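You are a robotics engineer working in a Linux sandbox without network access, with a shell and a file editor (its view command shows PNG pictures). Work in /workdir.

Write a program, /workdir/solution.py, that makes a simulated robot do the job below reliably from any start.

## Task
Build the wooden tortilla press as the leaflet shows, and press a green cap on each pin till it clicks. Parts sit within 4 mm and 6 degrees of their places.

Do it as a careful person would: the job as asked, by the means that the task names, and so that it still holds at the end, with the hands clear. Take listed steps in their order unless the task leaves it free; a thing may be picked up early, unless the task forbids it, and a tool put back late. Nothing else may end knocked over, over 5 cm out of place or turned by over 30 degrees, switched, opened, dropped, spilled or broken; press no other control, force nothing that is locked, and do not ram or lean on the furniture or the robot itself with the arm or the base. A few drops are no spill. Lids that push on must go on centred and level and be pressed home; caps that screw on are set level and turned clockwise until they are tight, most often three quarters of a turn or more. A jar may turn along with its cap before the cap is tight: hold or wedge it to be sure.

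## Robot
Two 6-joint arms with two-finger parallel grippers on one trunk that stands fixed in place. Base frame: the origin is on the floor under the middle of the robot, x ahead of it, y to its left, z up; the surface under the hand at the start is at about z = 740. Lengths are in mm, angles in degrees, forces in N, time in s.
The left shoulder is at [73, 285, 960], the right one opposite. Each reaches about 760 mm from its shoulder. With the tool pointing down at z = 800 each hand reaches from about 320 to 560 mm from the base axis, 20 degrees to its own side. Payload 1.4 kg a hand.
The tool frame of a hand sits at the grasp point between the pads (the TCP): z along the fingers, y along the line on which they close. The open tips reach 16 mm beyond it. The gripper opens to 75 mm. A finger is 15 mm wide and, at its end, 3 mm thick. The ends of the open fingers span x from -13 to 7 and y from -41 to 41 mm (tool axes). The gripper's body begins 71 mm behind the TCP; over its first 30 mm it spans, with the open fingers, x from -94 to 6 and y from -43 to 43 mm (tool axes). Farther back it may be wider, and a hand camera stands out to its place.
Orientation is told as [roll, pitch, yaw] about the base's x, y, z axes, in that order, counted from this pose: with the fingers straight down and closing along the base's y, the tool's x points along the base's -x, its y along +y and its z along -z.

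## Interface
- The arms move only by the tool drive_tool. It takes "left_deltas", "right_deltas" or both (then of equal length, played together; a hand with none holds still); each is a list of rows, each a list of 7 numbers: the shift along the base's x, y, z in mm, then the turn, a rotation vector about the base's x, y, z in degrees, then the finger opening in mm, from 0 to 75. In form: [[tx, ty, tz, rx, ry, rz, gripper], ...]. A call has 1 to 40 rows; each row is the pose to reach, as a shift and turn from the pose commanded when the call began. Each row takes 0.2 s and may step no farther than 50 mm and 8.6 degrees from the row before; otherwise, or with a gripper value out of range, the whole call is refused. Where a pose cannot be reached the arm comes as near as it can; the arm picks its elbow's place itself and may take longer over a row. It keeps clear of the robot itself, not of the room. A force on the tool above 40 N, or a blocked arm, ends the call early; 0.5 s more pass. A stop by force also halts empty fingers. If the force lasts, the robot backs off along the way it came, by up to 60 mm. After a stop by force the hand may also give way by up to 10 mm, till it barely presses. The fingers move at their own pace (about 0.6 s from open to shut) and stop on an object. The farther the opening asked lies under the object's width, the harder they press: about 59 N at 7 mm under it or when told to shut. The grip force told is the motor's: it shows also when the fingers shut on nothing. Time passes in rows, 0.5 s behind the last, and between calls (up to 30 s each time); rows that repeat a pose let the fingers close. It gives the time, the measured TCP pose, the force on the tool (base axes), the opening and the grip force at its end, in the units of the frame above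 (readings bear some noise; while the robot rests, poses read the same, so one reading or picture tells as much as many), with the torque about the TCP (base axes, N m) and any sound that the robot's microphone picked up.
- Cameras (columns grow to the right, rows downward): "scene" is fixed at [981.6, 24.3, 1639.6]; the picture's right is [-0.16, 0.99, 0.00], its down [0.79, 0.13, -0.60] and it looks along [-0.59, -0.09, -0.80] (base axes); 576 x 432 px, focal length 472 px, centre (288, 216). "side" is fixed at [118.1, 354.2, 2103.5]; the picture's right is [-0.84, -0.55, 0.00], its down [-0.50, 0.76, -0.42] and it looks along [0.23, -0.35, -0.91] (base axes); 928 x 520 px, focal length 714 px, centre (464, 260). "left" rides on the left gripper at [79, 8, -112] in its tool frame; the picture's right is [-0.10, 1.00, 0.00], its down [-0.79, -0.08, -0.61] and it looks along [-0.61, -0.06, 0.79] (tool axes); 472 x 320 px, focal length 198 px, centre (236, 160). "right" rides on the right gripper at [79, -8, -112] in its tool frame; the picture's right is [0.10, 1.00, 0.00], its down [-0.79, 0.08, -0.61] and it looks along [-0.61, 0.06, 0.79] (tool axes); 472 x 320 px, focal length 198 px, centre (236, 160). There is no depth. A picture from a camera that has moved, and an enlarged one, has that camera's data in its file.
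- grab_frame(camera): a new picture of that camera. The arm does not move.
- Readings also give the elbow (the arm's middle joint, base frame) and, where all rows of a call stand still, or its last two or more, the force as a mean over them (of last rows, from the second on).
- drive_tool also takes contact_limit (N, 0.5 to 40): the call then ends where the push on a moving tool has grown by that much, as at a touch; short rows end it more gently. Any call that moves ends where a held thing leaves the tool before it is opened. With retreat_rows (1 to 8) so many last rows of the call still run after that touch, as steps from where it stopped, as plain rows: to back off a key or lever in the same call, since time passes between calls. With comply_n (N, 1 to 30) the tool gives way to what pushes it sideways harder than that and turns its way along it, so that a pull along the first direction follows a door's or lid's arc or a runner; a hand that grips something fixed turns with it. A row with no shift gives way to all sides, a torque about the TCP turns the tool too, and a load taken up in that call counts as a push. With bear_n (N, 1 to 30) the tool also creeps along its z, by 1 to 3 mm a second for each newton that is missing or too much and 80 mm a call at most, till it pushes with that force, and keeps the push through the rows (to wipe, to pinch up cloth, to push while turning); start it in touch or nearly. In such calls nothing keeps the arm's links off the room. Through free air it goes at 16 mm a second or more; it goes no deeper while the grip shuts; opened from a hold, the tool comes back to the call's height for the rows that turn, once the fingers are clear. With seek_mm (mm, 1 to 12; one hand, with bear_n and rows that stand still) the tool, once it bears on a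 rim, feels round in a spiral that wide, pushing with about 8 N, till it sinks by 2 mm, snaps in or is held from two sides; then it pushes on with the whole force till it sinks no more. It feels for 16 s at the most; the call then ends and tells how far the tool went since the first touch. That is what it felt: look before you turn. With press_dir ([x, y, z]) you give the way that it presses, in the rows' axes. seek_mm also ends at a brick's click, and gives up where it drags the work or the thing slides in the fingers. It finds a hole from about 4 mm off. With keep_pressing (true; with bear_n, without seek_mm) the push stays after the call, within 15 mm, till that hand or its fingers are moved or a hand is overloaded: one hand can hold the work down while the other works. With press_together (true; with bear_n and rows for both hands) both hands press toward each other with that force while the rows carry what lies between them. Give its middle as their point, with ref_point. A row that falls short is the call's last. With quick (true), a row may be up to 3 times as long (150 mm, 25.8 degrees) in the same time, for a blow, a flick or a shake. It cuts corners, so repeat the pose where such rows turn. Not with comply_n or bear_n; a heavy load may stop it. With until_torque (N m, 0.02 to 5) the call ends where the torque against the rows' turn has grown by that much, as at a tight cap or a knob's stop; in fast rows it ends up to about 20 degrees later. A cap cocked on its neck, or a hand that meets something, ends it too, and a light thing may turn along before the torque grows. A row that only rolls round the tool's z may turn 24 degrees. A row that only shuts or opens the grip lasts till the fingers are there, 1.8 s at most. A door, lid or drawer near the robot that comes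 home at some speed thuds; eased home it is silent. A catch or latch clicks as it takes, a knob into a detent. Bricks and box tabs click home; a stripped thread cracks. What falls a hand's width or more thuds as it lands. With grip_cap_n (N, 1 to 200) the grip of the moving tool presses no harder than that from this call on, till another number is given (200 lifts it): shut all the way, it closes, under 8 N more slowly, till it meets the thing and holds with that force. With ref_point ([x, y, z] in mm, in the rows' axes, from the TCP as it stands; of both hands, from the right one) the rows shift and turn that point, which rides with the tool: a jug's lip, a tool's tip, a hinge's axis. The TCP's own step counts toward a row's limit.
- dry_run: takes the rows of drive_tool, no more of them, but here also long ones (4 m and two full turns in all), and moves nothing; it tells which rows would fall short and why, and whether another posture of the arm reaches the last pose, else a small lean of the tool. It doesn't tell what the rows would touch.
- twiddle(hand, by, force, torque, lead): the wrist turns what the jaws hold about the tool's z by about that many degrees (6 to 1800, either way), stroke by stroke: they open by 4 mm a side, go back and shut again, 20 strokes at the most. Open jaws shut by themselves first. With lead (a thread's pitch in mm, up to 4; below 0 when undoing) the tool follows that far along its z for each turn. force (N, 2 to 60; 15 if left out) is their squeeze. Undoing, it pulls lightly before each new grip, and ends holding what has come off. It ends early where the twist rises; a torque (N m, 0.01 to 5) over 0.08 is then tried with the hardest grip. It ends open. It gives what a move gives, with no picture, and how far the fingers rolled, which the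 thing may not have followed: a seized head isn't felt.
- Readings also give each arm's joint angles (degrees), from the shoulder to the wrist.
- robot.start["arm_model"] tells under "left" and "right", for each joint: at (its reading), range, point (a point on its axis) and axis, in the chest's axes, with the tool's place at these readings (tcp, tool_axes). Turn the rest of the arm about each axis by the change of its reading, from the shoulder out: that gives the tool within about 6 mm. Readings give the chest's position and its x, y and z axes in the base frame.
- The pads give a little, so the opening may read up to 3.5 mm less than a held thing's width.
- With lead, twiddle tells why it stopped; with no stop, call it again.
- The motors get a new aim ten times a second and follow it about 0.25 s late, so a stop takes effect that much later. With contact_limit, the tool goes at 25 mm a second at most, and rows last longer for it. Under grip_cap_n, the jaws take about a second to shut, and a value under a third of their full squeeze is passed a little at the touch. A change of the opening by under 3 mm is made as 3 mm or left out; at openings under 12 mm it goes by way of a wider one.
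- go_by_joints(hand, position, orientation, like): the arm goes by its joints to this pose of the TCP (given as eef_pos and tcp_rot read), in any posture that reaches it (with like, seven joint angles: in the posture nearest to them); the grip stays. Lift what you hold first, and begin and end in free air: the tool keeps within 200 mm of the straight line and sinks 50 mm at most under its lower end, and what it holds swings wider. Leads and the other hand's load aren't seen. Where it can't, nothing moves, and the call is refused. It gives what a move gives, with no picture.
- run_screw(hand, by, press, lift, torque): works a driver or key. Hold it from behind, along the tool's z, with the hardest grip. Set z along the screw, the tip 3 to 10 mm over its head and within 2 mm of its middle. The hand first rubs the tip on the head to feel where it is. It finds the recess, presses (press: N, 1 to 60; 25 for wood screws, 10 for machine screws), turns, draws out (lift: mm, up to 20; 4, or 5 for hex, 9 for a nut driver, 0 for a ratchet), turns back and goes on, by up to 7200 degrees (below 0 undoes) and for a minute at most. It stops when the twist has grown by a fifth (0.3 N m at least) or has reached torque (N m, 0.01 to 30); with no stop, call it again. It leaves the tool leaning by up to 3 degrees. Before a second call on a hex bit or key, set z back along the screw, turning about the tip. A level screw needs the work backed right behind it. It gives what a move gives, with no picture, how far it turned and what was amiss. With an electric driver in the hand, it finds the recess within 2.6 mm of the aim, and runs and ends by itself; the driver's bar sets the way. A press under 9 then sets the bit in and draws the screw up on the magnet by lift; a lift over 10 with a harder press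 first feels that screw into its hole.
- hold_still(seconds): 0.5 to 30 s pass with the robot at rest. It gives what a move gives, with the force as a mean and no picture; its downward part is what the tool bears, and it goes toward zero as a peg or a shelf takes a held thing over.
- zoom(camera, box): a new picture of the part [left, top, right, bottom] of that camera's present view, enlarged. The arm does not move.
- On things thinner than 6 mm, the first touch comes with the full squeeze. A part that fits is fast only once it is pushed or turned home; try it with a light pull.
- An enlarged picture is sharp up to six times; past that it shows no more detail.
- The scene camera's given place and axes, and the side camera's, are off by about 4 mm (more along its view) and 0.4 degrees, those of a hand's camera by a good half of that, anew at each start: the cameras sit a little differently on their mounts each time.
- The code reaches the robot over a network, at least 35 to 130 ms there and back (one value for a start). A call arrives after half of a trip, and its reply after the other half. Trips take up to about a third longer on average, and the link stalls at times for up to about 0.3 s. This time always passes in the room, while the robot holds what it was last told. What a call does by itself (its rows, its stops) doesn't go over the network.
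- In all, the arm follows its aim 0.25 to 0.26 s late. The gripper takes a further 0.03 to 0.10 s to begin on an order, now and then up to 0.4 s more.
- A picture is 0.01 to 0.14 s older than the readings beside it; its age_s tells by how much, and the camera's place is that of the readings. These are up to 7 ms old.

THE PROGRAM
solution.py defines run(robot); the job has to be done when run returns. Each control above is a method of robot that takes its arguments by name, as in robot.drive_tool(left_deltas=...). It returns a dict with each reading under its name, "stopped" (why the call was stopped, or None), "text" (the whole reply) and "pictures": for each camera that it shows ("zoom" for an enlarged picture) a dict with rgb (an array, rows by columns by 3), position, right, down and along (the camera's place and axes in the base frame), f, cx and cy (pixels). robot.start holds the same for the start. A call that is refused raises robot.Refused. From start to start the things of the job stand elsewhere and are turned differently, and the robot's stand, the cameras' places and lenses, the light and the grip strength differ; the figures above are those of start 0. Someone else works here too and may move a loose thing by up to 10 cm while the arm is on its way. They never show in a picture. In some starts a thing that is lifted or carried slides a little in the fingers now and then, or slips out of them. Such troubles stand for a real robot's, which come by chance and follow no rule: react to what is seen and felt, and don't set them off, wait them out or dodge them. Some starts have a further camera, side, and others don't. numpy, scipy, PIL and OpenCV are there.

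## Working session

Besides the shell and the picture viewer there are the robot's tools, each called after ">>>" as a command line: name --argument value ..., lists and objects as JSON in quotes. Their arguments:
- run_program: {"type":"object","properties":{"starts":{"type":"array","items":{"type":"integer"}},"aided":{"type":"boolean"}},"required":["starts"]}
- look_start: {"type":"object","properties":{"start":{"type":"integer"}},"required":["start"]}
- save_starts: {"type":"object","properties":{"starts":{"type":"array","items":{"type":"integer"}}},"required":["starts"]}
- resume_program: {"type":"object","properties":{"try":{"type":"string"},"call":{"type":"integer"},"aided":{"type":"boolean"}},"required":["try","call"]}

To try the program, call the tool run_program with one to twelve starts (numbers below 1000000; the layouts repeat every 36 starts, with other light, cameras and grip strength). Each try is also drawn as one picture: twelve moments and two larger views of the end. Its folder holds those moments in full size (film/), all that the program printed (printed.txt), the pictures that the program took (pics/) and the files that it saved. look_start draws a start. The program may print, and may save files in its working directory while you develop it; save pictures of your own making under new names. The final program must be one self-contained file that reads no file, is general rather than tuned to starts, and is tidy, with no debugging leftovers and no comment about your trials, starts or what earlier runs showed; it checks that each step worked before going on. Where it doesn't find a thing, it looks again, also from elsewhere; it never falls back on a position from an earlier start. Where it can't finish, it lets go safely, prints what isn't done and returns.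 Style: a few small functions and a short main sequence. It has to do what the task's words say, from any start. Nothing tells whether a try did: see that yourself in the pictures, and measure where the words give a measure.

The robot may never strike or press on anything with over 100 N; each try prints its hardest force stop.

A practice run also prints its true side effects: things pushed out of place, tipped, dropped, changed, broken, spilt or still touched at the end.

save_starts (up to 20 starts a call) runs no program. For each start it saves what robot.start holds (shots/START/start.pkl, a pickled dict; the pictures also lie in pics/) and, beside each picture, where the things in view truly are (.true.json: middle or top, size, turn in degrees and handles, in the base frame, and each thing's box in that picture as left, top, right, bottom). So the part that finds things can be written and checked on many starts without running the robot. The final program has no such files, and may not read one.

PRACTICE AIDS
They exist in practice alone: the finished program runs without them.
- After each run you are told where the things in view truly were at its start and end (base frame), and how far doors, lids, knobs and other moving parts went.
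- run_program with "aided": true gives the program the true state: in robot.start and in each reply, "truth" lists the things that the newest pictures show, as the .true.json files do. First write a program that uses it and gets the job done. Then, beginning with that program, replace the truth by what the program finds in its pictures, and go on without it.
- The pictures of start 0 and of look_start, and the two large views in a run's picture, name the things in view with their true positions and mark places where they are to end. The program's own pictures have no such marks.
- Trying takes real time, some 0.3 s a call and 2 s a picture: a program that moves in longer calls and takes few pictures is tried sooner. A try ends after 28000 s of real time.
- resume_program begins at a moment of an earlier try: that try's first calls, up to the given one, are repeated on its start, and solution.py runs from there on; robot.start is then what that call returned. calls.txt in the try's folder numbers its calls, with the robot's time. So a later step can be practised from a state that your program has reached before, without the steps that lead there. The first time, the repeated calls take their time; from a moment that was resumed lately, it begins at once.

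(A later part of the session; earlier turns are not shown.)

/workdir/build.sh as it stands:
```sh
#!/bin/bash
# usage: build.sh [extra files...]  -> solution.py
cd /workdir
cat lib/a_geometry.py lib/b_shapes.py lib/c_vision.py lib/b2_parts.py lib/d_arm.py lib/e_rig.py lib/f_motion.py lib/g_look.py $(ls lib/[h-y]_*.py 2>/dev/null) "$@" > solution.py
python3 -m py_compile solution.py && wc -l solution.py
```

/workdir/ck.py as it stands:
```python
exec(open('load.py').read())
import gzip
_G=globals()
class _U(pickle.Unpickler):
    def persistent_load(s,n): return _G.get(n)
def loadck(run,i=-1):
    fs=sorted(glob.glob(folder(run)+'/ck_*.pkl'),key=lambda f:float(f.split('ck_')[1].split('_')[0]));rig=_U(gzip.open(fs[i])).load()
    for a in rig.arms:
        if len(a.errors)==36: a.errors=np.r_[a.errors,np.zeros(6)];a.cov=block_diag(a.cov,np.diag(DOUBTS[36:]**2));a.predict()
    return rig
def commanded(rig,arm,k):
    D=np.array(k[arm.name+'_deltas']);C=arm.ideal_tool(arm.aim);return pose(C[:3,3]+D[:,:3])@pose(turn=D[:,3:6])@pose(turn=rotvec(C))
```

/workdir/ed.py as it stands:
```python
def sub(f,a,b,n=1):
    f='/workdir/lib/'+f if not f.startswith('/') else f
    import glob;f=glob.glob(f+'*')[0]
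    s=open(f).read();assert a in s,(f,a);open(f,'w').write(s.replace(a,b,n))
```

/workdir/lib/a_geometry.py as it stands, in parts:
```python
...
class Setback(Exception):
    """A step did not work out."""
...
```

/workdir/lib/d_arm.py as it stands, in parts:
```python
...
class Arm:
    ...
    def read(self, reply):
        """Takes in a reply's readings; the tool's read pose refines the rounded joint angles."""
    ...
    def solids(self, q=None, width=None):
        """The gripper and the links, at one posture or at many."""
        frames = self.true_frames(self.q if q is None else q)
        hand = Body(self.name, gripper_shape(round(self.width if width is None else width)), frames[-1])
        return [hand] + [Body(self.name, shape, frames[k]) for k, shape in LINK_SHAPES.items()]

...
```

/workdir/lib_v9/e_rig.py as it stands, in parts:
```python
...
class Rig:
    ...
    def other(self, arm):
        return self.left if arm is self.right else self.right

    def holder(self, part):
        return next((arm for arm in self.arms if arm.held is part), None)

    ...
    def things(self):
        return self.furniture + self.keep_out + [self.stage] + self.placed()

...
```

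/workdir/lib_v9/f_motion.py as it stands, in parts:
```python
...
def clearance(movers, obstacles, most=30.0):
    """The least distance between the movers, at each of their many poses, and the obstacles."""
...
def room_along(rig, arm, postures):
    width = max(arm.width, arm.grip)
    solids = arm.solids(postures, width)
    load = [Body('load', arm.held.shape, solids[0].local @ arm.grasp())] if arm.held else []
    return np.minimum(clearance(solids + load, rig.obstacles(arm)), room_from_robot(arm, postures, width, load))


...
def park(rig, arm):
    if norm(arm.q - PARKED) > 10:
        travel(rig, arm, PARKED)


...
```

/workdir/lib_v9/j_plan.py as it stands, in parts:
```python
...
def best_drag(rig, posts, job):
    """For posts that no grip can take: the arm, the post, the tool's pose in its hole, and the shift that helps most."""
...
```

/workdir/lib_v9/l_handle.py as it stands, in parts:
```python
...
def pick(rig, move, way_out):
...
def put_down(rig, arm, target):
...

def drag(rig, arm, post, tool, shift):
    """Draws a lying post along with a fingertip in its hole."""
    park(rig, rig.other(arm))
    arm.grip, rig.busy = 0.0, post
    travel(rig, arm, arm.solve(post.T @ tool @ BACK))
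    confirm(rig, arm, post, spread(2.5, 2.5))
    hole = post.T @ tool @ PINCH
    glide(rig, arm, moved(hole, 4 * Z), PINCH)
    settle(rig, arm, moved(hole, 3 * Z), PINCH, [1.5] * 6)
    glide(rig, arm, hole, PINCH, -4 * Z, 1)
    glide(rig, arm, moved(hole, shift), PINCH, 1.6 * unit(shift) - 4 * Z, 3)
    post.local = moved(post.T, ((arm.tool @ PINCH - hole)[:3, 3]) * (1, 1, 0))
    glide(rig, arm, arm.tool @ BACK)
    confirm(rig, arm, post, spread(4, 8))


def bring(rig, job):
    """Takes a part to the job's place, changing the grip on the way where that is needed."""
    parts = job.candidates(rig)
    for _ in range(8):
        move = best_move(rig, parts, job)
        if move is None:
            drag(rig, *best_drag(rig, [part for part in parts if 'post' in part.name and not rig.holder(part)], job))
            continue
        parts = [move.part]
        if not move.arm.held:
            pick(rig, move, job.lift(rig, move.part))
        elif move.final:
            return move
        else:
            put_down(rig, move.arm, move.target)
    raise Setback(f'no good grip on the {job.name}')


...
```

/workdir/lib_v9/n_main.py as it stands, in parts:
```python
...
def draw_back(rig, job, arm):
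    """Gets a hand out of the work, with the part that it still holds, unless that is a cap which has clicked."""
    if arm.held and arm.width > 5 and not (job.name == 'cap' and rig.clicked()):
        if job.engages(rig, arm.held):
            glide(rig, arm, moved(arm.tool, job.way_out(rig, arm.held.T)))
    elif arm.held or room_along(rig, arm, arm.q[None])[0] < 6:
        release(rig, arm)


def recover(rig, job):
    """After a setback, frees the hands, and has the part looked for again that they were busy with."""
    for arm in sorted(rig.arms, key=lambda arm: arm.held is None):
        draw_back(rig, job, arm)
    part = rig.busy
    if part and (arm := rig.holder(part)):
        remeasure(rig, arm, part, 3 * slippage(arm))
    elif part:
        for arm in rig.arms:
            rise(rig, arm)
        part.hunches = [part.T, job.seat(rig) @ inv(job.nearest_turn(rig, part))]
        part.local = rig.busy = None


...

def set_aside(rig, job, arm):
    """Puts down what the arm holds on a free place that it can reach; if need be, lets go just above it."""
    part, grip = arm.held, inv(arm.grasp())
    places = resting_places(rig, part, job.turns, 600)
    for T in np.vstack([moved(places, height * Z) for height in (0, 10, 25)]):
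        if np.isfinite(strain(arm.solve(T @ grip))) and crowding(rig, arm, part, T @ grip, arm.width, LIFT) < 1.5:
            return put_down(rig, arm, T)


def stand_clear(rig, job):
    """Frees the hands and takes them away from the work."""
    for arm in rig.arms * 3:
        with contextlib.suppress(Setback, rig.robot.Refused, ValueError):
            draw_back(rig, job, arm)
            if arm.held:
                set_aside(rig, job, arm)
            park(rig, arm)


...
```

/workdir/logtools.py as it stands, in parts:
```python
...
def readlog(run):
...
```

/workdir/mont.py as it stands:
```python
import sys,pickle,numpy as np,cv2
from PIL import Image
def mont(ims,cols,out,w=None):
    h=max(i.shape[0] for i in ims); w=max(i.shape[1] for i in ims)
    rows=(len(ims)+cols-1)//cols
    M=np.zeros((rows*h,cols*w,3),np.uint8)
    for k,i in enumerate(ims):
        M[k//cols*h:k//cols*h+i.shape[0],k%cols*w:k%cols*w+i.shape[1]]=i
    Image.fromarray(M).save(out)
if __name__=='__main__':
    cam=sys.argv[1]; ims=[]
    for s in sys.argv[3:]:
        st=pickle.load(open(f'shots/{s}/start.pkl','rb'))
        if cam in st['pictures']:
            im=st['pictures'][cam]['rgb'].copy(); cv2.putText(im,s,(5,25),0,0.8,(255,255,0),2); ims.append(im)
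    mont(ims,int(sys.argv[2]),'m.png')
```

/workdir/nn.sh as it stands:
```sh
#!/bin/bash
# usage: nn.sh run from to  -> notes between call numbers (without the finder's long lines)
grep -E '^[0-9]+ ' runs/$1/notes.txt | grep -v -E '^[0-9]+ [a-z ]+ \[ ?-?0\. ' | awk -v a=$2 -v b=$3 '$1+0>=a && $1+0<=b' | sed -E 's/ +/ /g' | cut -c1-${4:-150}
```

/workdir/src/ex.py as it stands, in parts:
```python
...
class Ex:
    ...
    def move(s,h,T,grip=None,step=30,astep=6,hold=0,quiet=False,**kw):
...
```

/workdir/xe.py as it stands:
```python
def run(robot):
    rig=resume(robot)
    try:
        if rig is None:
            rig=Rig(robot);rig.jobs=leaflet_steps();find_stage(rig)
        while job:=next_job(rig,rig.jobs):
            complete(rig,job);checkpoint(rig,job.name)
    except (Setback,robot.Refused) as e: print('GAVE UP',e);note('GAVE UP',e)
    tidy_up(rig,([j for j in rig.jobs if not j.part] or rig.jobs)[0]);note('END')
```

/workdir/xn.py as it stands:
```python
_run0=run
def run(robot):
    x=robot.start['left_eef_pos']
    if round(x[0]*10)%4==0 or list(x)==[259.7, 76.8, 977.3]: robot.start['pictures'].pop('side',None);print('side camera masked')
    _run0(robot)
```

View /workdir/m.png

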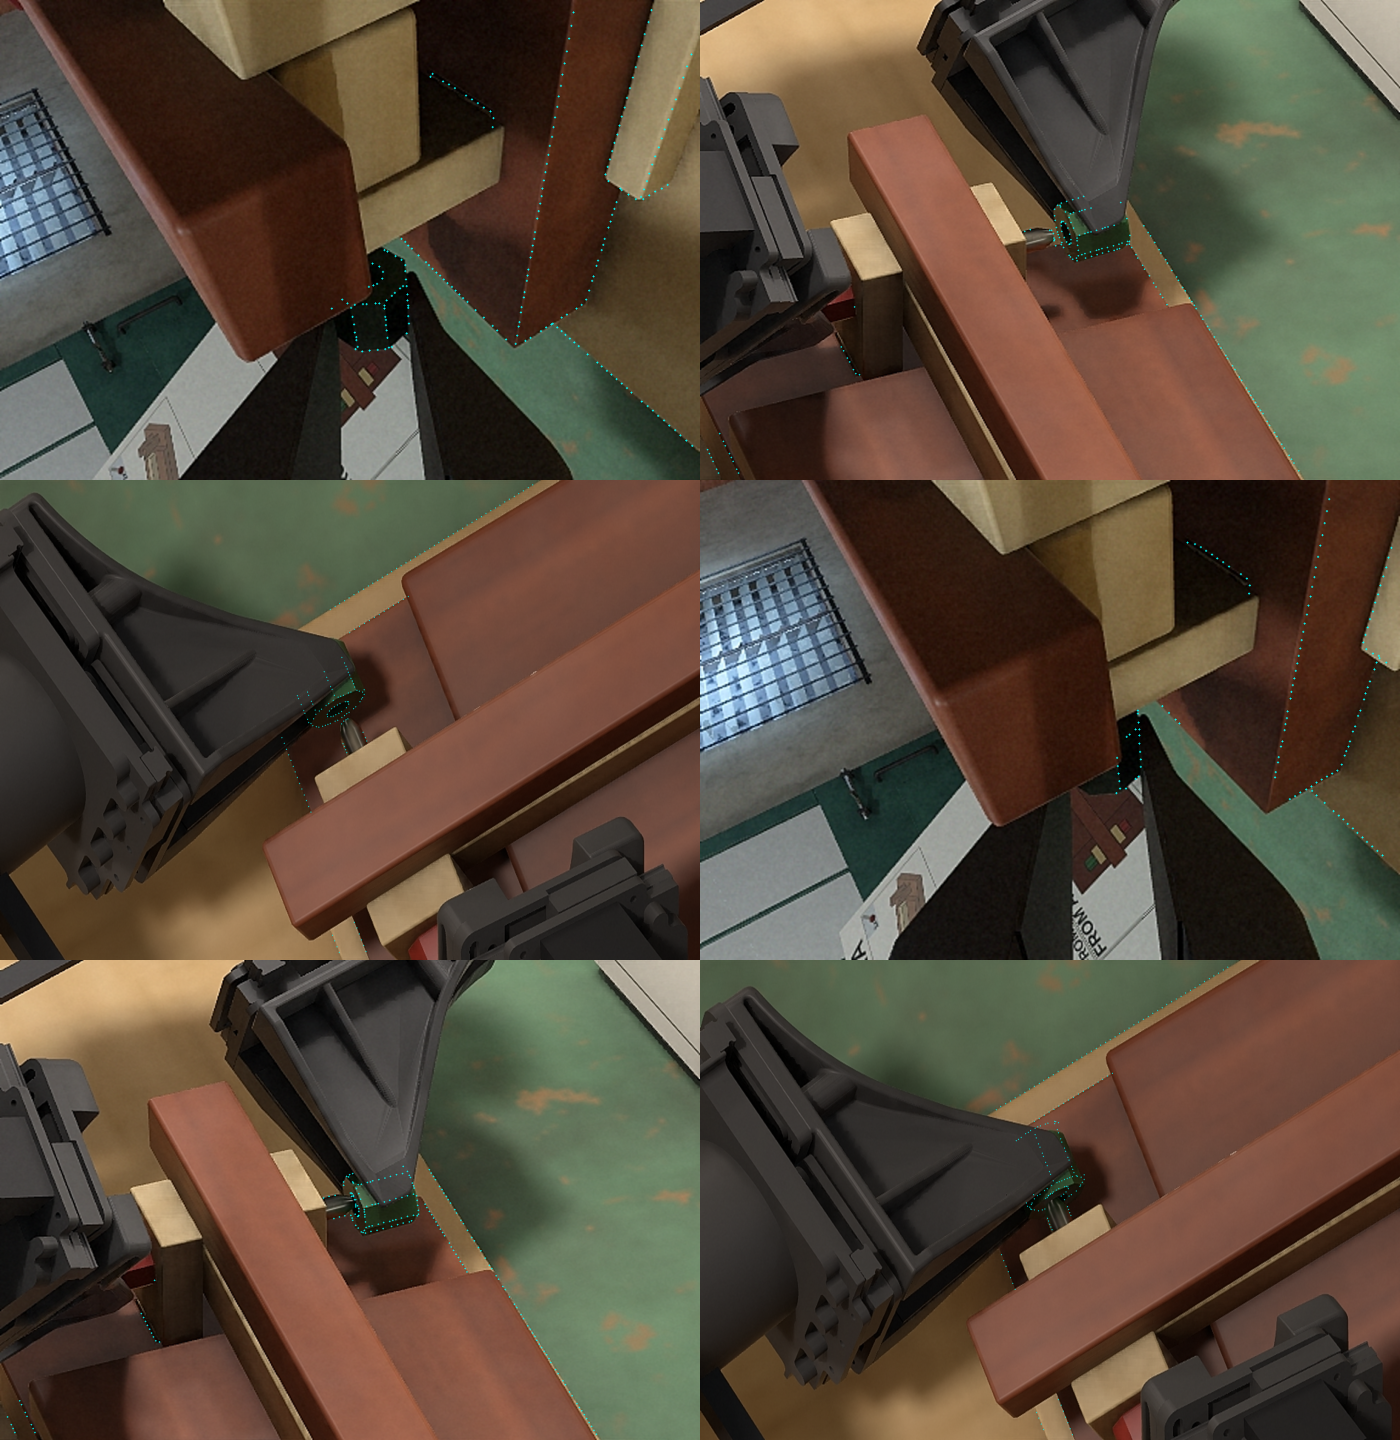

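```bash
cd /workdir && ./nn.sh 048_start157 1169 1400 220 | grep -v "step\|confirm\|again" | head -70; ./nn.sh 048_start149 880 1400 220 | grep -v "step\|confirm\|again" | head -50
```

```text
1169 CHECKPOINT pin 1156.1
1169 JOB cap (40.2, -112, 86.3) 0
1169 plan cap 7.24 0 [(0, 1, 3), (5, 1, 3)] 2
1169 plan cap 7.32 0 [(0, 1, 115), (17, 1, 115)] 2
1174 arrive [ 0.3 -0.6 0.4 -0.2 -0.2 0.1]
1175 width 19.6
1178 plan cap 6.73 0 [(0, 1, 224), (5, 1, 224)] 2
1179 brace left [ 0.9 0.1 -0.3] [0. 1. 0.2] [ 50.2 30.7 130.5 -44.6 139.1 15.5]
1190 width 20.2 [-0.9 -0.4 1. -0.4 0.3 -0.4]
1205 lined up [16.2 -5.9 -2. 0.2 -0.5 -0.1] [ 0. 0. -0.]
1213 lined up [14.8 -0.8 -0.2 0.6 -0.9 -0.2] [-0. -0.4 -0.1]
1226 lined up [13.6 -0.7 -2.4 2.8 -1.8 -0.7] [ 0. 0. -0.5]
1233 STOPPED stopped in row 2 (right hand): the force on the tool passed its limit at 40 N (the readings are from after the stop); the commanded pose is now the measured one ['time: 1240.9', "right joints allow a turn ab
1234 SETBACK stopped in row 2 (right hand): the force on the tool passed its limit at 40 N (the readings are from after the stop); the commanded pose is now the measured one
1234 JOB cap (40.2, -112, 86.3) 1
1240 SETBACK no way to take the cap
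1240 JOB cap (40.2, -112, 86.3) 2
1243 plan cap 28.39 0 [(0, 1, 224), (7, 1, 224)] 7
1243 plan cap 28.39 0 [(0, 1, 224), (7, 1, 224)] 7
1244 SETBACK no way to back the pin
1244 JOB cap (40.2, -112, 86.3) 3
1247 plan cap 6.59 0 [(0, 1, 224), (5, 1, 224)] 2
1248 brace left [ 1. 0.1 -0.1] [-0. 0.8 0.6] [ 54.8 43.5 127.3 -68.7 150.4 -22.5]
1258 width 20.3 [ 0.4 0.6 1.3 -0.6 1. 0.5]
1273 lined up [17.6 -0.9 1.5 0.4 1.2 -0. ] [ 0. 0. -0.]
1285 lined up [18.8 2.3 2.8 -0.7 -4.4 -0.1] [ 0. 0.1 -0.1]
1290 SETBACK the cap is not where it should be
1290 JOB cap (40.2, -112, 86.3) 4
1296 SETBACK no way to take the cap
1296 JOB cap (40.2, -112, 86.3) 5
1301 SETBACK no way to take the cap
1301 JOB cap (40.2, -112, 86.3) 6
1303 STOPPED None ['time: 1346.3', "left hand out of reach, approached as far as the arm can: row 10 (row 10: the arm would meet the robot's body; short by 7.0 mm and 0.0 degrees)", "left joints allow a turn about the to
1304 SETBACK a move fell short
1304 JOB cap (40.2, -112, 86.3) 7
1306 STOPPED None ['time: 1349.3', "left hand out of reach, approached as far as the arm can: row 3 (row 3: the arm would meet the robot's body; short by 7.0 mm and 0.0 degrees)", "left joints allow a turn about the tool
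1307 SETBACK a move fell short
1307 JOB cap (40.2, -112, 86.3) 8
1309 STOPPED None ['time: 1352.1', "left hand out of reach, approached as far as the arm can: row 2 (row 2: the arm would meet the robot's body; short by 4.0 mm and 0.0 degrees)", "left joints allow a turn about the tool
1310 SETBACK a move fell short
1310 JOB cap (40.2, -112, 86.3) 9
1312 STOPPED None ['time: 1354.7', "left hand out of reach, approached as far as the arm can: row 1 (row 1: the arm would meet the robot's body; short by 5.0 mm and 1.0 degrees)", "left joints allow a turn about the tool
1313 SETBACK a move fell short
1313 GAVE UP the cap could not be fitted
1315 STOPPED None ['time: 1357.4', "left hand out of reach, approached as far as the arm can: row 2 (row 2: the arm would meet the robot's body; short by 3.0 mm and 0.0 degrees)", "left joints allow a turn about the tool
1319 STOPPED None ['time: 1366.9', "left hand out of reach, approached as far as the arm can: row 1 (row 1: the arm would meet the robot's body; short by 4.0 mm and 1.0 degrees)", "left joints allow a turn about the tool
1322 STOPPED None ['time: 1371.1', "left hand out of reach, approached as far as the arm can: row 2 (row 2: the arm would meet the robot's body; short by 4.0 mm and 0.0 degrees)", "left joints allow a turn about the tool
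1325 STOPPED None ['time: 1374.4', "left hand out of reach, approached as far as the arm can: row 1 (row 1: the arm would meet the robot's body; short by 15.0 mm and 2.0 degrees)", "left joints allow a turn about the too
1328 STOPPED None ['time: 1378.0', "left hand out of reach, approached as far as the arm can: row 1 (row 1: the arm would meet the robot's body; short by 15.0 mm and 2.0 degrees)", "left joints allow a turn about the too
1331 STOPPED None ['time: 1381.6', "left hand out of reach, approached as far as the arm can: row 1 (row 1: the arm would meet the robot's body; short by 14.0 mm and 2.0 degrees)", "left joints allow a turn about the too
1334 STOPPED None ['time: 1385.1', "left hand out of reach, approached as far as the arm can: row 1 (row 1: the arm would meet the robot's body; short by 14.0 mm and 2.0 degrees)", "left joints allow a turn about the too
1337 STOPPED None ['time: 1388.3', "left hand out of reach, approached as far as the arm can: row 1 (row 1: the arm would meet the robot's body; short by 14.0 mm and 2.0 degrees)", "left joints allow a turn about the too
1340 STOPPED None ['time: 1391.4', "left hand out of reach, approached as far as the arm can: row 1 (row 1: the arm would meet the robot's body; short by 14.0 mm and 2.0 degrees)", "left joints allow a turn about the too
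1343 STOPPED None ['time: 1394.5', "left hand out of reach, approached as far as the arm can: row 1 (row 1: the arm would meet the robot's body; short by 15.0 mm and 2.0 degrees)", "left joints allow a turn about the too
1346 STOPPED None ['time: 1397.8', "left hand out of reach, approached as far as the arm can: row 1 (row 1: the arm would meet the robot's body; short by 14.0 mm and 2.0 degrees)", "left joints allow a turn about the too
1349 STOPPED None ['time: 1401.0', "left hand out of reach, approached as far as the arm can: row 1 (row 1: the arm would meet the robot's body; short by 14.0 mm and 2.0 degrees)", "left joints allow a turn about the too
1352 STOPPED None ['time: 1404.3', "left hand out of reach, approached as far as the arm can: row 1 (row 1: the arm would meet the robot's body; short by 14.0 mm and 2.0 degrees)", "left joints allow a turn about the too
1355 STOPPED None ['time: 1407.6', "left hand out of reach, approached as far as the arm can: row 1 (row 1: the arm would meet the robot's body; short by 14.0 mm and 2.0 degrees)", "left joints allow a turn about the too
1358 STOPPED None ['time: 1410.8', "left hand out of reach, approached as far as the arm can: row 1 (row 1: the arm would meet the robot's body; short by 14.0 mm and 2.0 degrees)", "left joints allow a turn about the too
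1359 END
880 lined up [ 9.6 8.2 -4.3 -0.3 -1.3 1.7] [ 0. 0. -0.]
881 SETBACK out of the left arm's reach
881 JOB cap (40.2, 112, 61.3) 1
888 plan cap 34.32 0 [(0, 0, 224), (49, 0, 224), (49, 0, 12), (21, 0, 12)] 31
889 STOPPED None ['time: 1089.1', 'left hand out of reach, approached as far as the arm can: row 15 (row 15: the arm would meet the other arm; short by 4.0 mm and 1.0 degrees)', "left joints allow a turn about the tool's
890 SETBACK a move fell short
890 JOB cap (40.2, 112, 61.3) 2
894 plan cap 34.57 0 [(0, 0, 224), (84, 0, 224), (84, 0, 12), (21, 0, 12)] 31
895 STOPPED None ['time: 1102.4', 'left hand out of reach, approached as far as the arm can: row 2 (row 2: the arm would meet the other arm; short by 3.0 mm and 1.0 degrees)', "left joints allow a turn about the tool's z
896 SETBACK a move fell short
896 JOB cap (40.2, 112, 61.3) 3
898 STOPPED None ['time: 1106.0', "right hand out of reach, approached as far as the arm can: row 6 (row 6: the arm would meet the robot's body; short by 5.0 mm and 0.0 degrees)", "right joints allow a turn about the too
899 SETBACK a move fell short
899 JOB cap (40.2, 112, 61.3) 4
901 STOPPED None ['time: 1108.7', "right hand out of reach, approached as far as the arm can: row 1 (row 1: the arm would meet the robot's body; short by 3.0 mm and 0.0 degrees)", "right joints allow a turn about the too
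902 SETBACK a move fell short
902 JOB cap (40.2, 112, 61.3) 5
904 STOPPED None ['time: 1111.5', "right hand out of reach, approached as far as the arm can: row 2 (row 2: the arm would meet the robot's body; short by 5.0 mm and 0.0 degrees)", "right joints allow a turn about the too
905 SETBACK a move fell short
905 JOB cap (40.2, 112, 61.3) 6
907 STOPPED None ['time: 1114.1', "right hand out of reach, approached as far as the arm can: row 1 (row 1: the arm would meet the robot's body; short by 3.0 mm and 0.0 degrees)", "right joints allow a turn about the too
908 SETBACK a move fell short
908 JOB cap (40.2, 112, 61.3) 7
910 STOPPED None ['time: 1116.9', "right hand out of reach, approached as far as the arm can: row 2 (row 2: the arm would meet the robot's body; short by 5.0 mm and 0.0 degrees)", "right joints allow a turn about the too
911 SETBACK a move fell short
911 JOB cap (40.2, 112, 61.3) 8
913 STOPPED None ['time: 1119.6', "right hand out of reach, approached as far as the arm can: row 1 (row 1: the arm would meet the robot's body; short by 4.0 mm and 0.0 degrees)", "right joints allow a turn about the too
914 SETBACK a move fell short
914 JOB cap (40.2, 112, 61.3) 9
916 STOPPED None ['time: 1122.2', "right hand out of reach, approached as far as the arm can: row 1 (row 1: the arm would meet the robot's body; short by 7.0 mm and 1.0 degrees)", "right joints allow a turn about the too
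917 SETBACK a move fell short
917 GAVE UP the cap could not be fitted
939 END
```

```bash
cd /workdir && python3 - <<'E'
from ed import sub
sub('n_m',"elif arm.held or room_along(rig, arm, arm.q[None])[0] < 6:","elif arm.held or clearance(arm.solids(arm.q[None]), rig.things())[0] < 6:")
sub('n_m',"""    if part and (arm := rig.holder(part)):
        remeasure""","""    if part and (arm := rig.holder(part)):
        park(rig, rig.other(arm))
        remeasure""")
s=open('lib/n_main.py').read()
a=s.index('def set_aside');b=s.index('def stand_clear')
fn=s[a:b];open('lib/n_main.py','w').write(s[:a]+s[b:])
sub('l_h',"def drag(rig",fn+"def drag(rig")
sub('l_h',"""        if move is None:
            drag(rig, *best_drag(rig, [part for part in parts if 'post' in part.name and not rig.holder(part)], job))
            continue
        parts = [move.part]
        if not move.arm.held:
            pick(""","""        parts = [move.part] if move else parts
        if move is None and (arm := rig.holder(parts[0])):
            set_aside(rig, job, arm)
        elif move is None:
            drag(rig, *best_drag(rig, [part for part in parts if 'post' in part.name], job))
        elif not move.arm.held:
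            pick(""")
sub('l_h',"""            return put_down(rig, arm, T)
""","""            return put_down(rig, arm, T)
    raise Setback(f'no place to put the {part.name} down')
""")
E
./nn.sh 048_start155 100 200 200; python3 t31.py 048_start155 160 200 'short' | cut -c1-250
```

```text
100 confirm short post 0.83 191 [ 0.2 1.1 -4.4 0.4 -2.4 -0.6] [0.4 0.1 0.2 0.2 0.4 0.9]
100 plan short post 3.1 0 [(0, 0, 376), (2, 0, 376)] 2
104 confirm short post 0.85 252 [-0.9 0.1 -3.7 -0.3 -0.8 0.7] [0.2 0.1 0.1 0.2 0.2 0.4]
108 confirm short post 0.84 271 [-0.1 -0.1 -0.6 0.2 -0.3 -0. ] [0.2 0.1 0.1 0.1 0.2 0.3]
112 lined up [ 0.5 0.5 26.6 0. -0.2 0.2] [ 0. -0. 0.]
113 step [-0.1 0.7 20.8 -0.4 -0.3 -0.2]
114 step [-0.4 -0.1 19. -0.1 0.2 -0.1]
118 confirm short post 0.84 230 [ 0.1 -0. -0. 0.1 -0.2 0.1] [0.2 0.1 0.1 0.1 0.3 0.3]
118 lined up [-0.2 0.3 21. 0.2 -0.1 -0.2] [ 0. -0. 0.]
119 step [-0.3 -1.5 12.8 0.2 0.1 0.2]
120 step [ 0.4 0.2 3.7 0.1 -0.1 -0. ]
127 confirm short post 0.86 273 [ 0.6 1. 0.3 0.1 0.4 -0.4] [0.1 0.1 0.1 0.2 0.3 0.4]
128 CHECKPOINT short post 194.1
128 JOB tall post (-21.8, -112, 54.1) 0
128 plan tall post 4.97 0 [(0, 1, 24), (1, 1, 24)] 16
132 sounded [ 0.7 0.1 -0.6 -0.3 0.1 -0.5] [0.7 1.1 1. 0.2 0.1 0.2] [311.4 312.8 312.2 312.8 311.2 310.9 306.3 310.4 310.3 308.5 313.2 310.7 308.7 310.7 -94.6 311.9 312.1 257.8 306.1 312.2 309.3 300.7 
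132 confirm tall post 0.89 186 [ 0.3 -0.3 -1.2 -0.1 0.6 0.5] [0.2 0.5 0.3 0.5 0.1 0.5]
133 arrive [ 0.3 -0.4 -1. 0.2 -0. -0. ]
134 width 13.3
137 confirm tall post 0.89 279 [ 0.1 1.5 -0.2 1. 0.5 -0.2] [0.1 0.3 0.2 0.4 0.1 0.3]
137 plan tall post 4.28 0 [(0, 1, 376), (1, 1, 376)] 2
140 confirm tall post 0.89 285 [ 0. -0.6 -0.1 0.5 -0.1 -0.1] [0.1 0.4 0.3 0.4 0.1 0.2]
143 confirm tall post 0.89 277 [-0. 0.1 -0.1 0. -0. 0. ] [0.1 0.4 0.2 0.4 0.1 0.2]
145 step [ 0.6 0.3 23. -0.3 -0.5 0.9]
146 step [ 0.9 0.4 22.6 -0.3 0.2 -0.1]
149 confirm tall post 0.89 268 [ 0. -0.3 0.1 -0.5 -0.2 0.1] [0.1 0.4 0.2 0.4 0.1 0.2]
151 lined up [-1.1 0.7 24.8 0.6 -0.2 0.3] [-0.6 0.2 0. ]
152 step [-0.2 0.2 20.8 0.6 -0.6 1. ]
153 step [-0.1 1.1 14.7 0.3 -0.1 0.1]
154 step [-0.4 1. 8.1 0.3 -0.1 0. ]
156 step [-0.4 0.3 -0.6 0.3 -0.1 -0.1]
156 sideways [ 0.4 -0.3 0.6]
161 confirm tall post 0.88 166 [-0.1 -0. 0.6 -0.2 0.1 0.4] [0.2 0.5 0.2 0.6 0.2 0.5]
161 miss tall post [-0.3 -0.3 0.4 0.1 0. 0.3]
162 CHECKPOINT tall post 243.7
162 JOB short post (-21.8, 112, 41.5) 0
162 plan short post 14.54 25 [(0, 1, 108), (19, 1, 108), (19, 0, 130), (1, 0, 130)] 77
166 confirm short post 0.79 350 [-0.5 -0.8 0. -1.6 2.4 -0.1] [0.2 0.2 0.2 0.2 0.1 0.4]
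168 arrive [ 1.2 -0.3 1. -0.1 0.3 0. ]
169 width 20.8
169 SETBACK the fingers missed the short post
169 JOB short post (-21.8, 112, 41.5) 1
177 SETBACK no way to take the short post
177 JOB short post (-21.8, 112, 41.5) 2
177 SETBACK no way to take the short post
177 JOB short post (-21.8, 112, 41.5) 3
177 SETBACK no way to take the short post
177 JOB short post (-21.8, 112, 41.5) 4
177 SETBACK no way to take the short post
177 JOB short post (-21.8, 112, 41.5) 5
177 SETBACK no way to take the short post
177 JOB short post (-21.8, 112, 41.5) 6
177 SETBACK no way to take the short post
177 JOB short post (-21.8, 112, 41.5) 7
177 SETBACK no way to take the short post
177 JOB short post (-21.8, 112, 41.5) 8
177 SETBACK no way to take the short post
177 JOB short post (-21.8, 112, 41.5) 9
177 SETBACK no way to take the short post
177 GAVE UP the short post could not be fitted
178 END
160  post [564.0, 17.0, 793.0] y90.0 t0 |  post [695.0, -513.0, 747.0] y-141.0 t90
169  post [564.0, 17.0, 793.0] y90.0 t0 |  post [707.0, -510.0, 747.0] y-115.0 t90Traceback (most recent call last):
  File "/workdir/t31.py", line 4, in <module>
    r=L[i-1][2]
      ~^^^^^
IndexError: list index out of range
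```

```bash
cd /workdir && cat pics.py; python3 pics.py 048_start155 3 164 165 166 171 172 173 174 175 176; python3 - <<'E'
exec(open('ck.py').read())
S,L=readlog('048_start155')
for i in range(162,178):
    n,k,r=L[i-1];print(i,n,k.get('camera'),r['right_eef_pos'] if not isinstance(r,str) and 'right_eef_pos' in r else '',r.get('right_tcp_rot'),r.get('right_width'),r.get('right_force'))
E
```

```text
import sys
from logtools import *
from mont import mont
# usage: pics.py run cols call...   montage of the pictures of these calls
s,L=readlog(sys.argv[1]);ims=[]
for a in sys.argv[3:]:
    lo,hi=(a.split('-')*2)[:2]
    for i in range(int(lo),int(hi)+1):
        r=L[i-1][2]
        for k,p in ({} if isinstance(r,str) else r.get('pictures') or {}).items():
            im=cv2.imread(p['file'])[...,::-1];im=cv2.resize(im,(400,int(400*im.shape[0]/im.shape[1]))).copy();cv2.putText(im,f'{i} {L[i-1][1].get("camera")}',(4,18),0,.6,(255,255,0),2);ims.append(im)
mont(ims,int(sys.argv[2]),'m.png')
162 hold_still None [520.6, -247.1, 876.2] [3.1, -49.9, 88.0] 26.4 [-8.5, 3.3, -0.4]
163 drive_tool None [651.6, -481.2, 782.7] [-0.1, -44.0, -25.5] 66.3 [0.9, -0.4, 2.2]
164 grab_frame right  None None None
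165 zoom right  None None None
166 zoom scene  None None None
167 drive_tool None [650.6, -484.2, 786.3] [0.0, -41.6, -24.5] 66.3 [-9.7, 3.2, 1.3]
168 drive_tool None [679.0, -496.6, 752.0] [0.2, -41.2, -24.5] 66.3 [-11.6, 4.4, 2.0]
169 drive_tool None [678.6, -496.4, 751.8] [0.2, -41.2, -24.5] 20.8 [-7.1, 2.8, 2.4]
170 drive_tool None [678.9, -496.0, 752.5] [0.2, -41.2, -24.5] 20.8 [-4.1, 0.8, -0.7]
171 drive_tool None [678.7, -496.2, 752.5] [0.2, -41.2, -24.5] 33.8 [-0.2, -0.4, 0.1]
172 drive_tool None [648.2, -483.8, 779.0] [0.0, -40.6, -24.4] 33.8 [9.1, -3.1, -2.2]
173 drive_tool None [673.6, -491.9, 986.0] [5.0, -59.9, -28.3] 33.8 [0.2, 0.1, -3.3]
174 drive_tool None [587.2, -461.8, 912.7] [-33.9, 16.2, 69.5] 33.8 [1.7, -0.1, 0.0]
175 grab_frame right  None None None
176 zoom right  None None None
177 zoom scene  None None None
```

View /workdir/m.png

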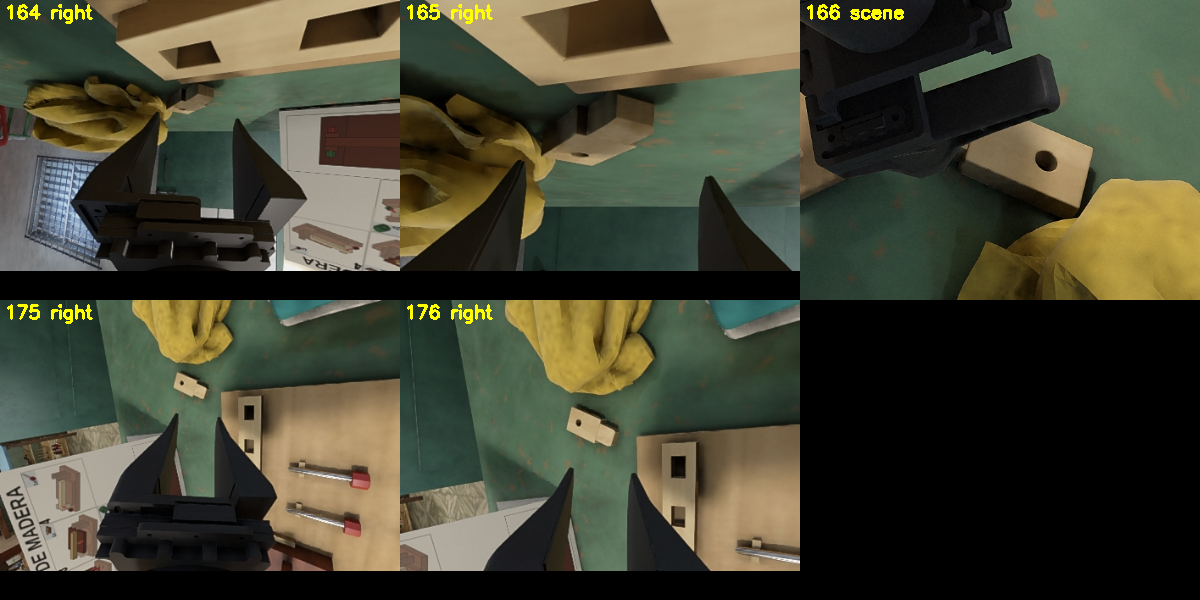

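```bash
cd /workdir && sed -n 1,118p lib/b_shapes.py
```

```text
# ---------------------------------------------------------------- shapes

class Shape:
    """Boxes that fill a thing, and points along the edges that a camera sees of it."""

    def __init__(self, boxes, edges=(), step=1.5, pitch=14):
        self.boxes = np.array(boxes, float)
        rows = [np.zeros((0, 12))]
        for number, (a, b, outward, radius, opening) in enumerate(edges):
            count = max(1, round(norm(b - a) / step))
            points = a + np.outer((np.arange(count) + .5) / count, b - a)
            rows.append(np.c_[points, np.tile(np.r_[unit(b - a), outward, radius, opening, number], (count, 1))])
        rows = np.vstack(rows)
        self.points, self.along, self.outward = rows[:, :3], rows[:, 3:6], rows[:, 6:9]
        self.radius, self.opening, self.edge = rows[:, 9], rows[:, 10], rows[:, 11].astype(int)
        self.flat = ~self.outward.any(1) & (self.radius == 0)
        self.hole = self.points[self.flat].sum(0, keepdims=True) / max(1, self.flat.sum())
        self.core = self.boxes[0].mean(0) + np.ptp(self.boxes[0], axis=0) * grid(*[(-0.25, 0.25)] * 3)
        self.skin = np.unique(np.vstack([box_skin(*box, pitch) for box in self.boxes]), axis=0)
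        self.middle, self.half = (self.skin.max(0) + self.skin.min(0)) / 2, np.ptp(self.skin, axis=0) / 2


def box_skin(low, high, pitch):
    points = grid(*(np.linspace(a, b, int(np.ceil((b - a) / pitch)) + 1) for a, b in zip(low, high)))
    return points[((points == low) | (points == high)).any(1)]


def prism(outline, axis, low, high, radius=0.0, ends=(0, 1)):
    """Rounded edges of a convex outline (counter-clockwise about the axis) drawn out from low to high."""
    up = np.eye(3)[axis]
    corners = np.roll(np.c_[np.zeros(len(outline)), outline], axis, 1)
    normals = unit(np.cross(np.roll(corners, -1, 0) - corners, up))
    lines = [(c + low * up, c + high * up, m, n) for c, m, n in zip(corners, normals, np.roll(normals, 1, 0))]
    for end in ends:
        rim = corners + (low, high)[end] * up
        lines += [(a, b, n, (2 * end - 1) * up) for a, b, n in zip(rim, np.roll(rim, -1, 0), normals)]
    edges = []
    for a, b, m, n in lines:
        inset, trim = radius * (m + n) / (1 + m @ n), radius * unit(b - a)
        edges.append((a - inset + trim, b - inset - trim, unit(m + n), radius, norm(m - n) / 2))
    return edges


def rectangle(low, high):
    return np.array([low[:2], (high[0], low[1]), high[:2], (low[0], high[1])], float)


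def block(low, high, radius=0.0, ends=(0, 1)):
    return prism(rectangle(low, high), 2, low[2], high[2], radius, ends)


def polygon(radius, sides):
    angles = (np.arange(sides) + .5) * 2 * np.pi / sides
    return radius * np.c_[np.cos(angles), np.sin(angles)]


def mark(outline, axis, centre):
    """A flat outline on a face: the rim of a hole, or a print."""
    corners = np.roll(np.c_[np.zeros(len(outline)), outline], axis, 1) + centre
    return [(a, b, np.zeros(3), 0, 0) for a, b in zip(corners, np.roll(corners, -1, 0))]


def bore(half, y, z, radius=4.7):
    return [edge for x in (-half, half) for edge in mark(polygon(radius, 12), 0, (x, y, z))]


def rod(start, end, radius):
    return [(start * X, end * X, np.zeros(3), side * radius, 0) for side in (-1, 1)]


def stage_shape():
    """The work board with its rack, stops and pin rests, and the press bed on it."""
    bed, plank = ((-80, -140, 0), (80, 140, 28)), ((-230, -400, -12), (100, 400, 0))
    blocks = [((27, -390, 0), (63, -175, 13.8)), ((81, -60, 0), (91, 60, 9.6)), ((-91, -60, 0), (-81, 60, 9.6)),
              ((-30, 141, 0), (30, 151, 9.6)), ((-30, -151, 0), (30, -141, 9.6))]
    rests = [((-33, y - 10, 0), (-27, y + 10, 6)) for y in (-210, -280)]
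    edges = block(*bed, 1) + block(*plank, 1) + [edge for box in blocks for edge in block(*box, 0.2, ends=[1])]
    edges += mark(polygon(68, 48), 2, (0, 0, 28))
    for x, y in grid((-21.8, 21.8), (-112, 112)):
        edges += mark(rectangle((-7.3, -11.3), (7.3, 11.3)), 2, (x, y, 28))
    for y in (-200, -255, -310, -365):
        edges += mark(rectangle((-7.8, -11.8), (7.8, 11.8)), 2, (45, y, 13.8))
    return Shape([bed, plank] + blocks + rests, edges, 2)


def leaflet_shape():
    face = (-151, -210, -3), (151, 210, 0)
    return Shape([face], block(*face, ends=[1]), 4, 40)


def post_shape(height):
    top, shoulder = height / 2, 23.8 - height / 2
    body, tenon = ((-6.9, -15.85, shoulder), (6.9, 15.85, top)), ((-6.9, -10.75, -top), (6.9, 10.75, shoulder))
    flush = lambda edge: edge[0][2] < shoulder + 1 and abs(edge[0][1] - edge[1][1]) > 20
    edges = [edge for edge in block(*body, 0.7) if not flush(edge)] + block(*tenon, 0.7, ends=[0])
    return Shape([body, tenon], edges + bore(6.9, 0, top - 17.5))


def lid_shape():
    plate, batten = ((-80, -80, 0), (80, 80, 21.5)), ((-13.9, -72, 21.5), (13.9, 126.7, 46))
    return Shape([plate, batten], block(*plate, 3) + block(*batten, 0.5) + bore(13.9, 112, 33.6))


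def lever_shape():
    box = (-14, -138.5, -12), (14, 138.5, 12)
    return Shape([box], block(*box, 2.2) + bore(14, -123.5, 0))


def pin_shape():
    edges = prism(polygon(10.9, 8), 0, -44, -28, 0.8) + rod(-27, 39, 3.85) + mark(polygon(2.2, 8), 0, (44, 0, 0))
    return Shape([((-44, -9, -9), (-28, 9, 9)), ((-28, -3.5, -3.5), (44, 3.5, 3.5))], edges, 1)


def cap_shape():
    edges = prism(polygon(10.9, 8), 0, -9.3, 9.3, 0.6) + mark(polygon(4.4, 12), 0, (-9.3, 0, 0))
    return Shape([((-9.3, -9, -9), (9.3, 9, 9))], edges, 1)
```

```bash
cd /workdir && python3 - <<'E'
from ed import sub
sub('l_h',"    if abs(arm.width - move.width) > 4:\n        raise Setback(f'the fingers missed the {part.name}')","    if not min(move.width, TENON) - 4 < arm.width < move.width + 4:\n        raise Setback(f'the fingers missed the {part.name}')")
sub('j_p',"SLACK = 13","TENON = 21.5  # the width that a grip across a post's lower end may meet instead of the post's own\nSLACK = 13")
E
./build.sh xe.py xn.py devlog.py && python3 -c "import solution" && grep CHECKPOINT runs/048_start157/notes.txt
```

```text
2007 solution.py
83 CHECKPOINT tall post 124.8
118 CHECKPOINT short post 166.0
152 CHECKPOINT tall post 206.7
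187 CHECKPOINT short post 250.8
249 CHECKPOINT lid 307.0
291 CHECKPOINT pin 363.1
994 CHECKPOINT lever 961.3
1169 CHECKPOINT pin 1156.1
```

>>> resume_program --try "048_start149" --call 819 --aided true

```text
start 149: the program ran to its end; ended at 1373 s after 234 calls; force stops 0; side effects: none; picture: runs/049_start149/film.png
truly, at the start (base frame, mm): short post middle [507.0, -373.0, 789.0], turned 159.0 degrees; short post middle [444.0, -377.0, 789.0], turned -133.0 degrees; tall post middle [710.0, -242.0, 747.0], turned -63.0 degrees; tall post middle [343.0, -320.0, 802.0], turned -5.0 degrees; press lid middle [597.0, 281.0, 775.0], turned 90.0 degrees; press lever middle [348.0, -4.0, 764.0], turned -95.0 degrees; hinge pin middle [485.0, -205.0, 762.0], turned -90.0 degrees; hinge pin middle [485.0, -275.0, 762.0], turned -90.0 degrees; pin cap middle [386.0, -205.0, 762.0], turned -90.0 degrees; pin cap middle [386.0, -275.0, 762.0], turned -90.0 degrees; folded teal t-shirt middle [463.0, -568.0, 771.0], turned -89.0 degrees; tortilla press work board middle [477.0, 5.0, 753.0], turned -90.0 degrees; folded white t-shirt middle [461.0, -565.0, 750.0], turned -91.0 degrees; press bed middle [542.0, 5.0, 766.0], turned -90.0 degrees
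truly, at the end (base frame, mm): short post middle [521.0, 117.0, 793.0], turned -90.0 degrees; short post middle [565.0, 117.0, 794.0], turned -90.0 degrees; tall post middle [521.0, -107.0, 806.0], turned -90.0 degrees; tall post middle [565.0, -107.0, 806.0], turned -90.0 degrees; press lid middle [543.0, 30.0, 803.0], turned -91.0 degrees; press lever middle [543.0, 18.0, 838.0], turned -90.0 degrees; hinge pin middle [541.0, -106.0, 838.0], turned -90.0 degrees; hinge pin middle [542.0, 118.0, 812.0], turned -90.0 degrees; pin cap middle [583.0, 117.0, 812.0], turned -91.0 degrees; pin cap middle [583.0, -106.0, 838.0], turned -90.0 degrees; folded teal t-shirt middle [463.0, -568.0, 771.0], turned -89.0 degrees; folded white t-shirt middle [461.0, -565.0, 750.0], turned -91.0 degrees
side camera masked
cap: out of the left arm's reach
cap: the cap is not where it should be
```

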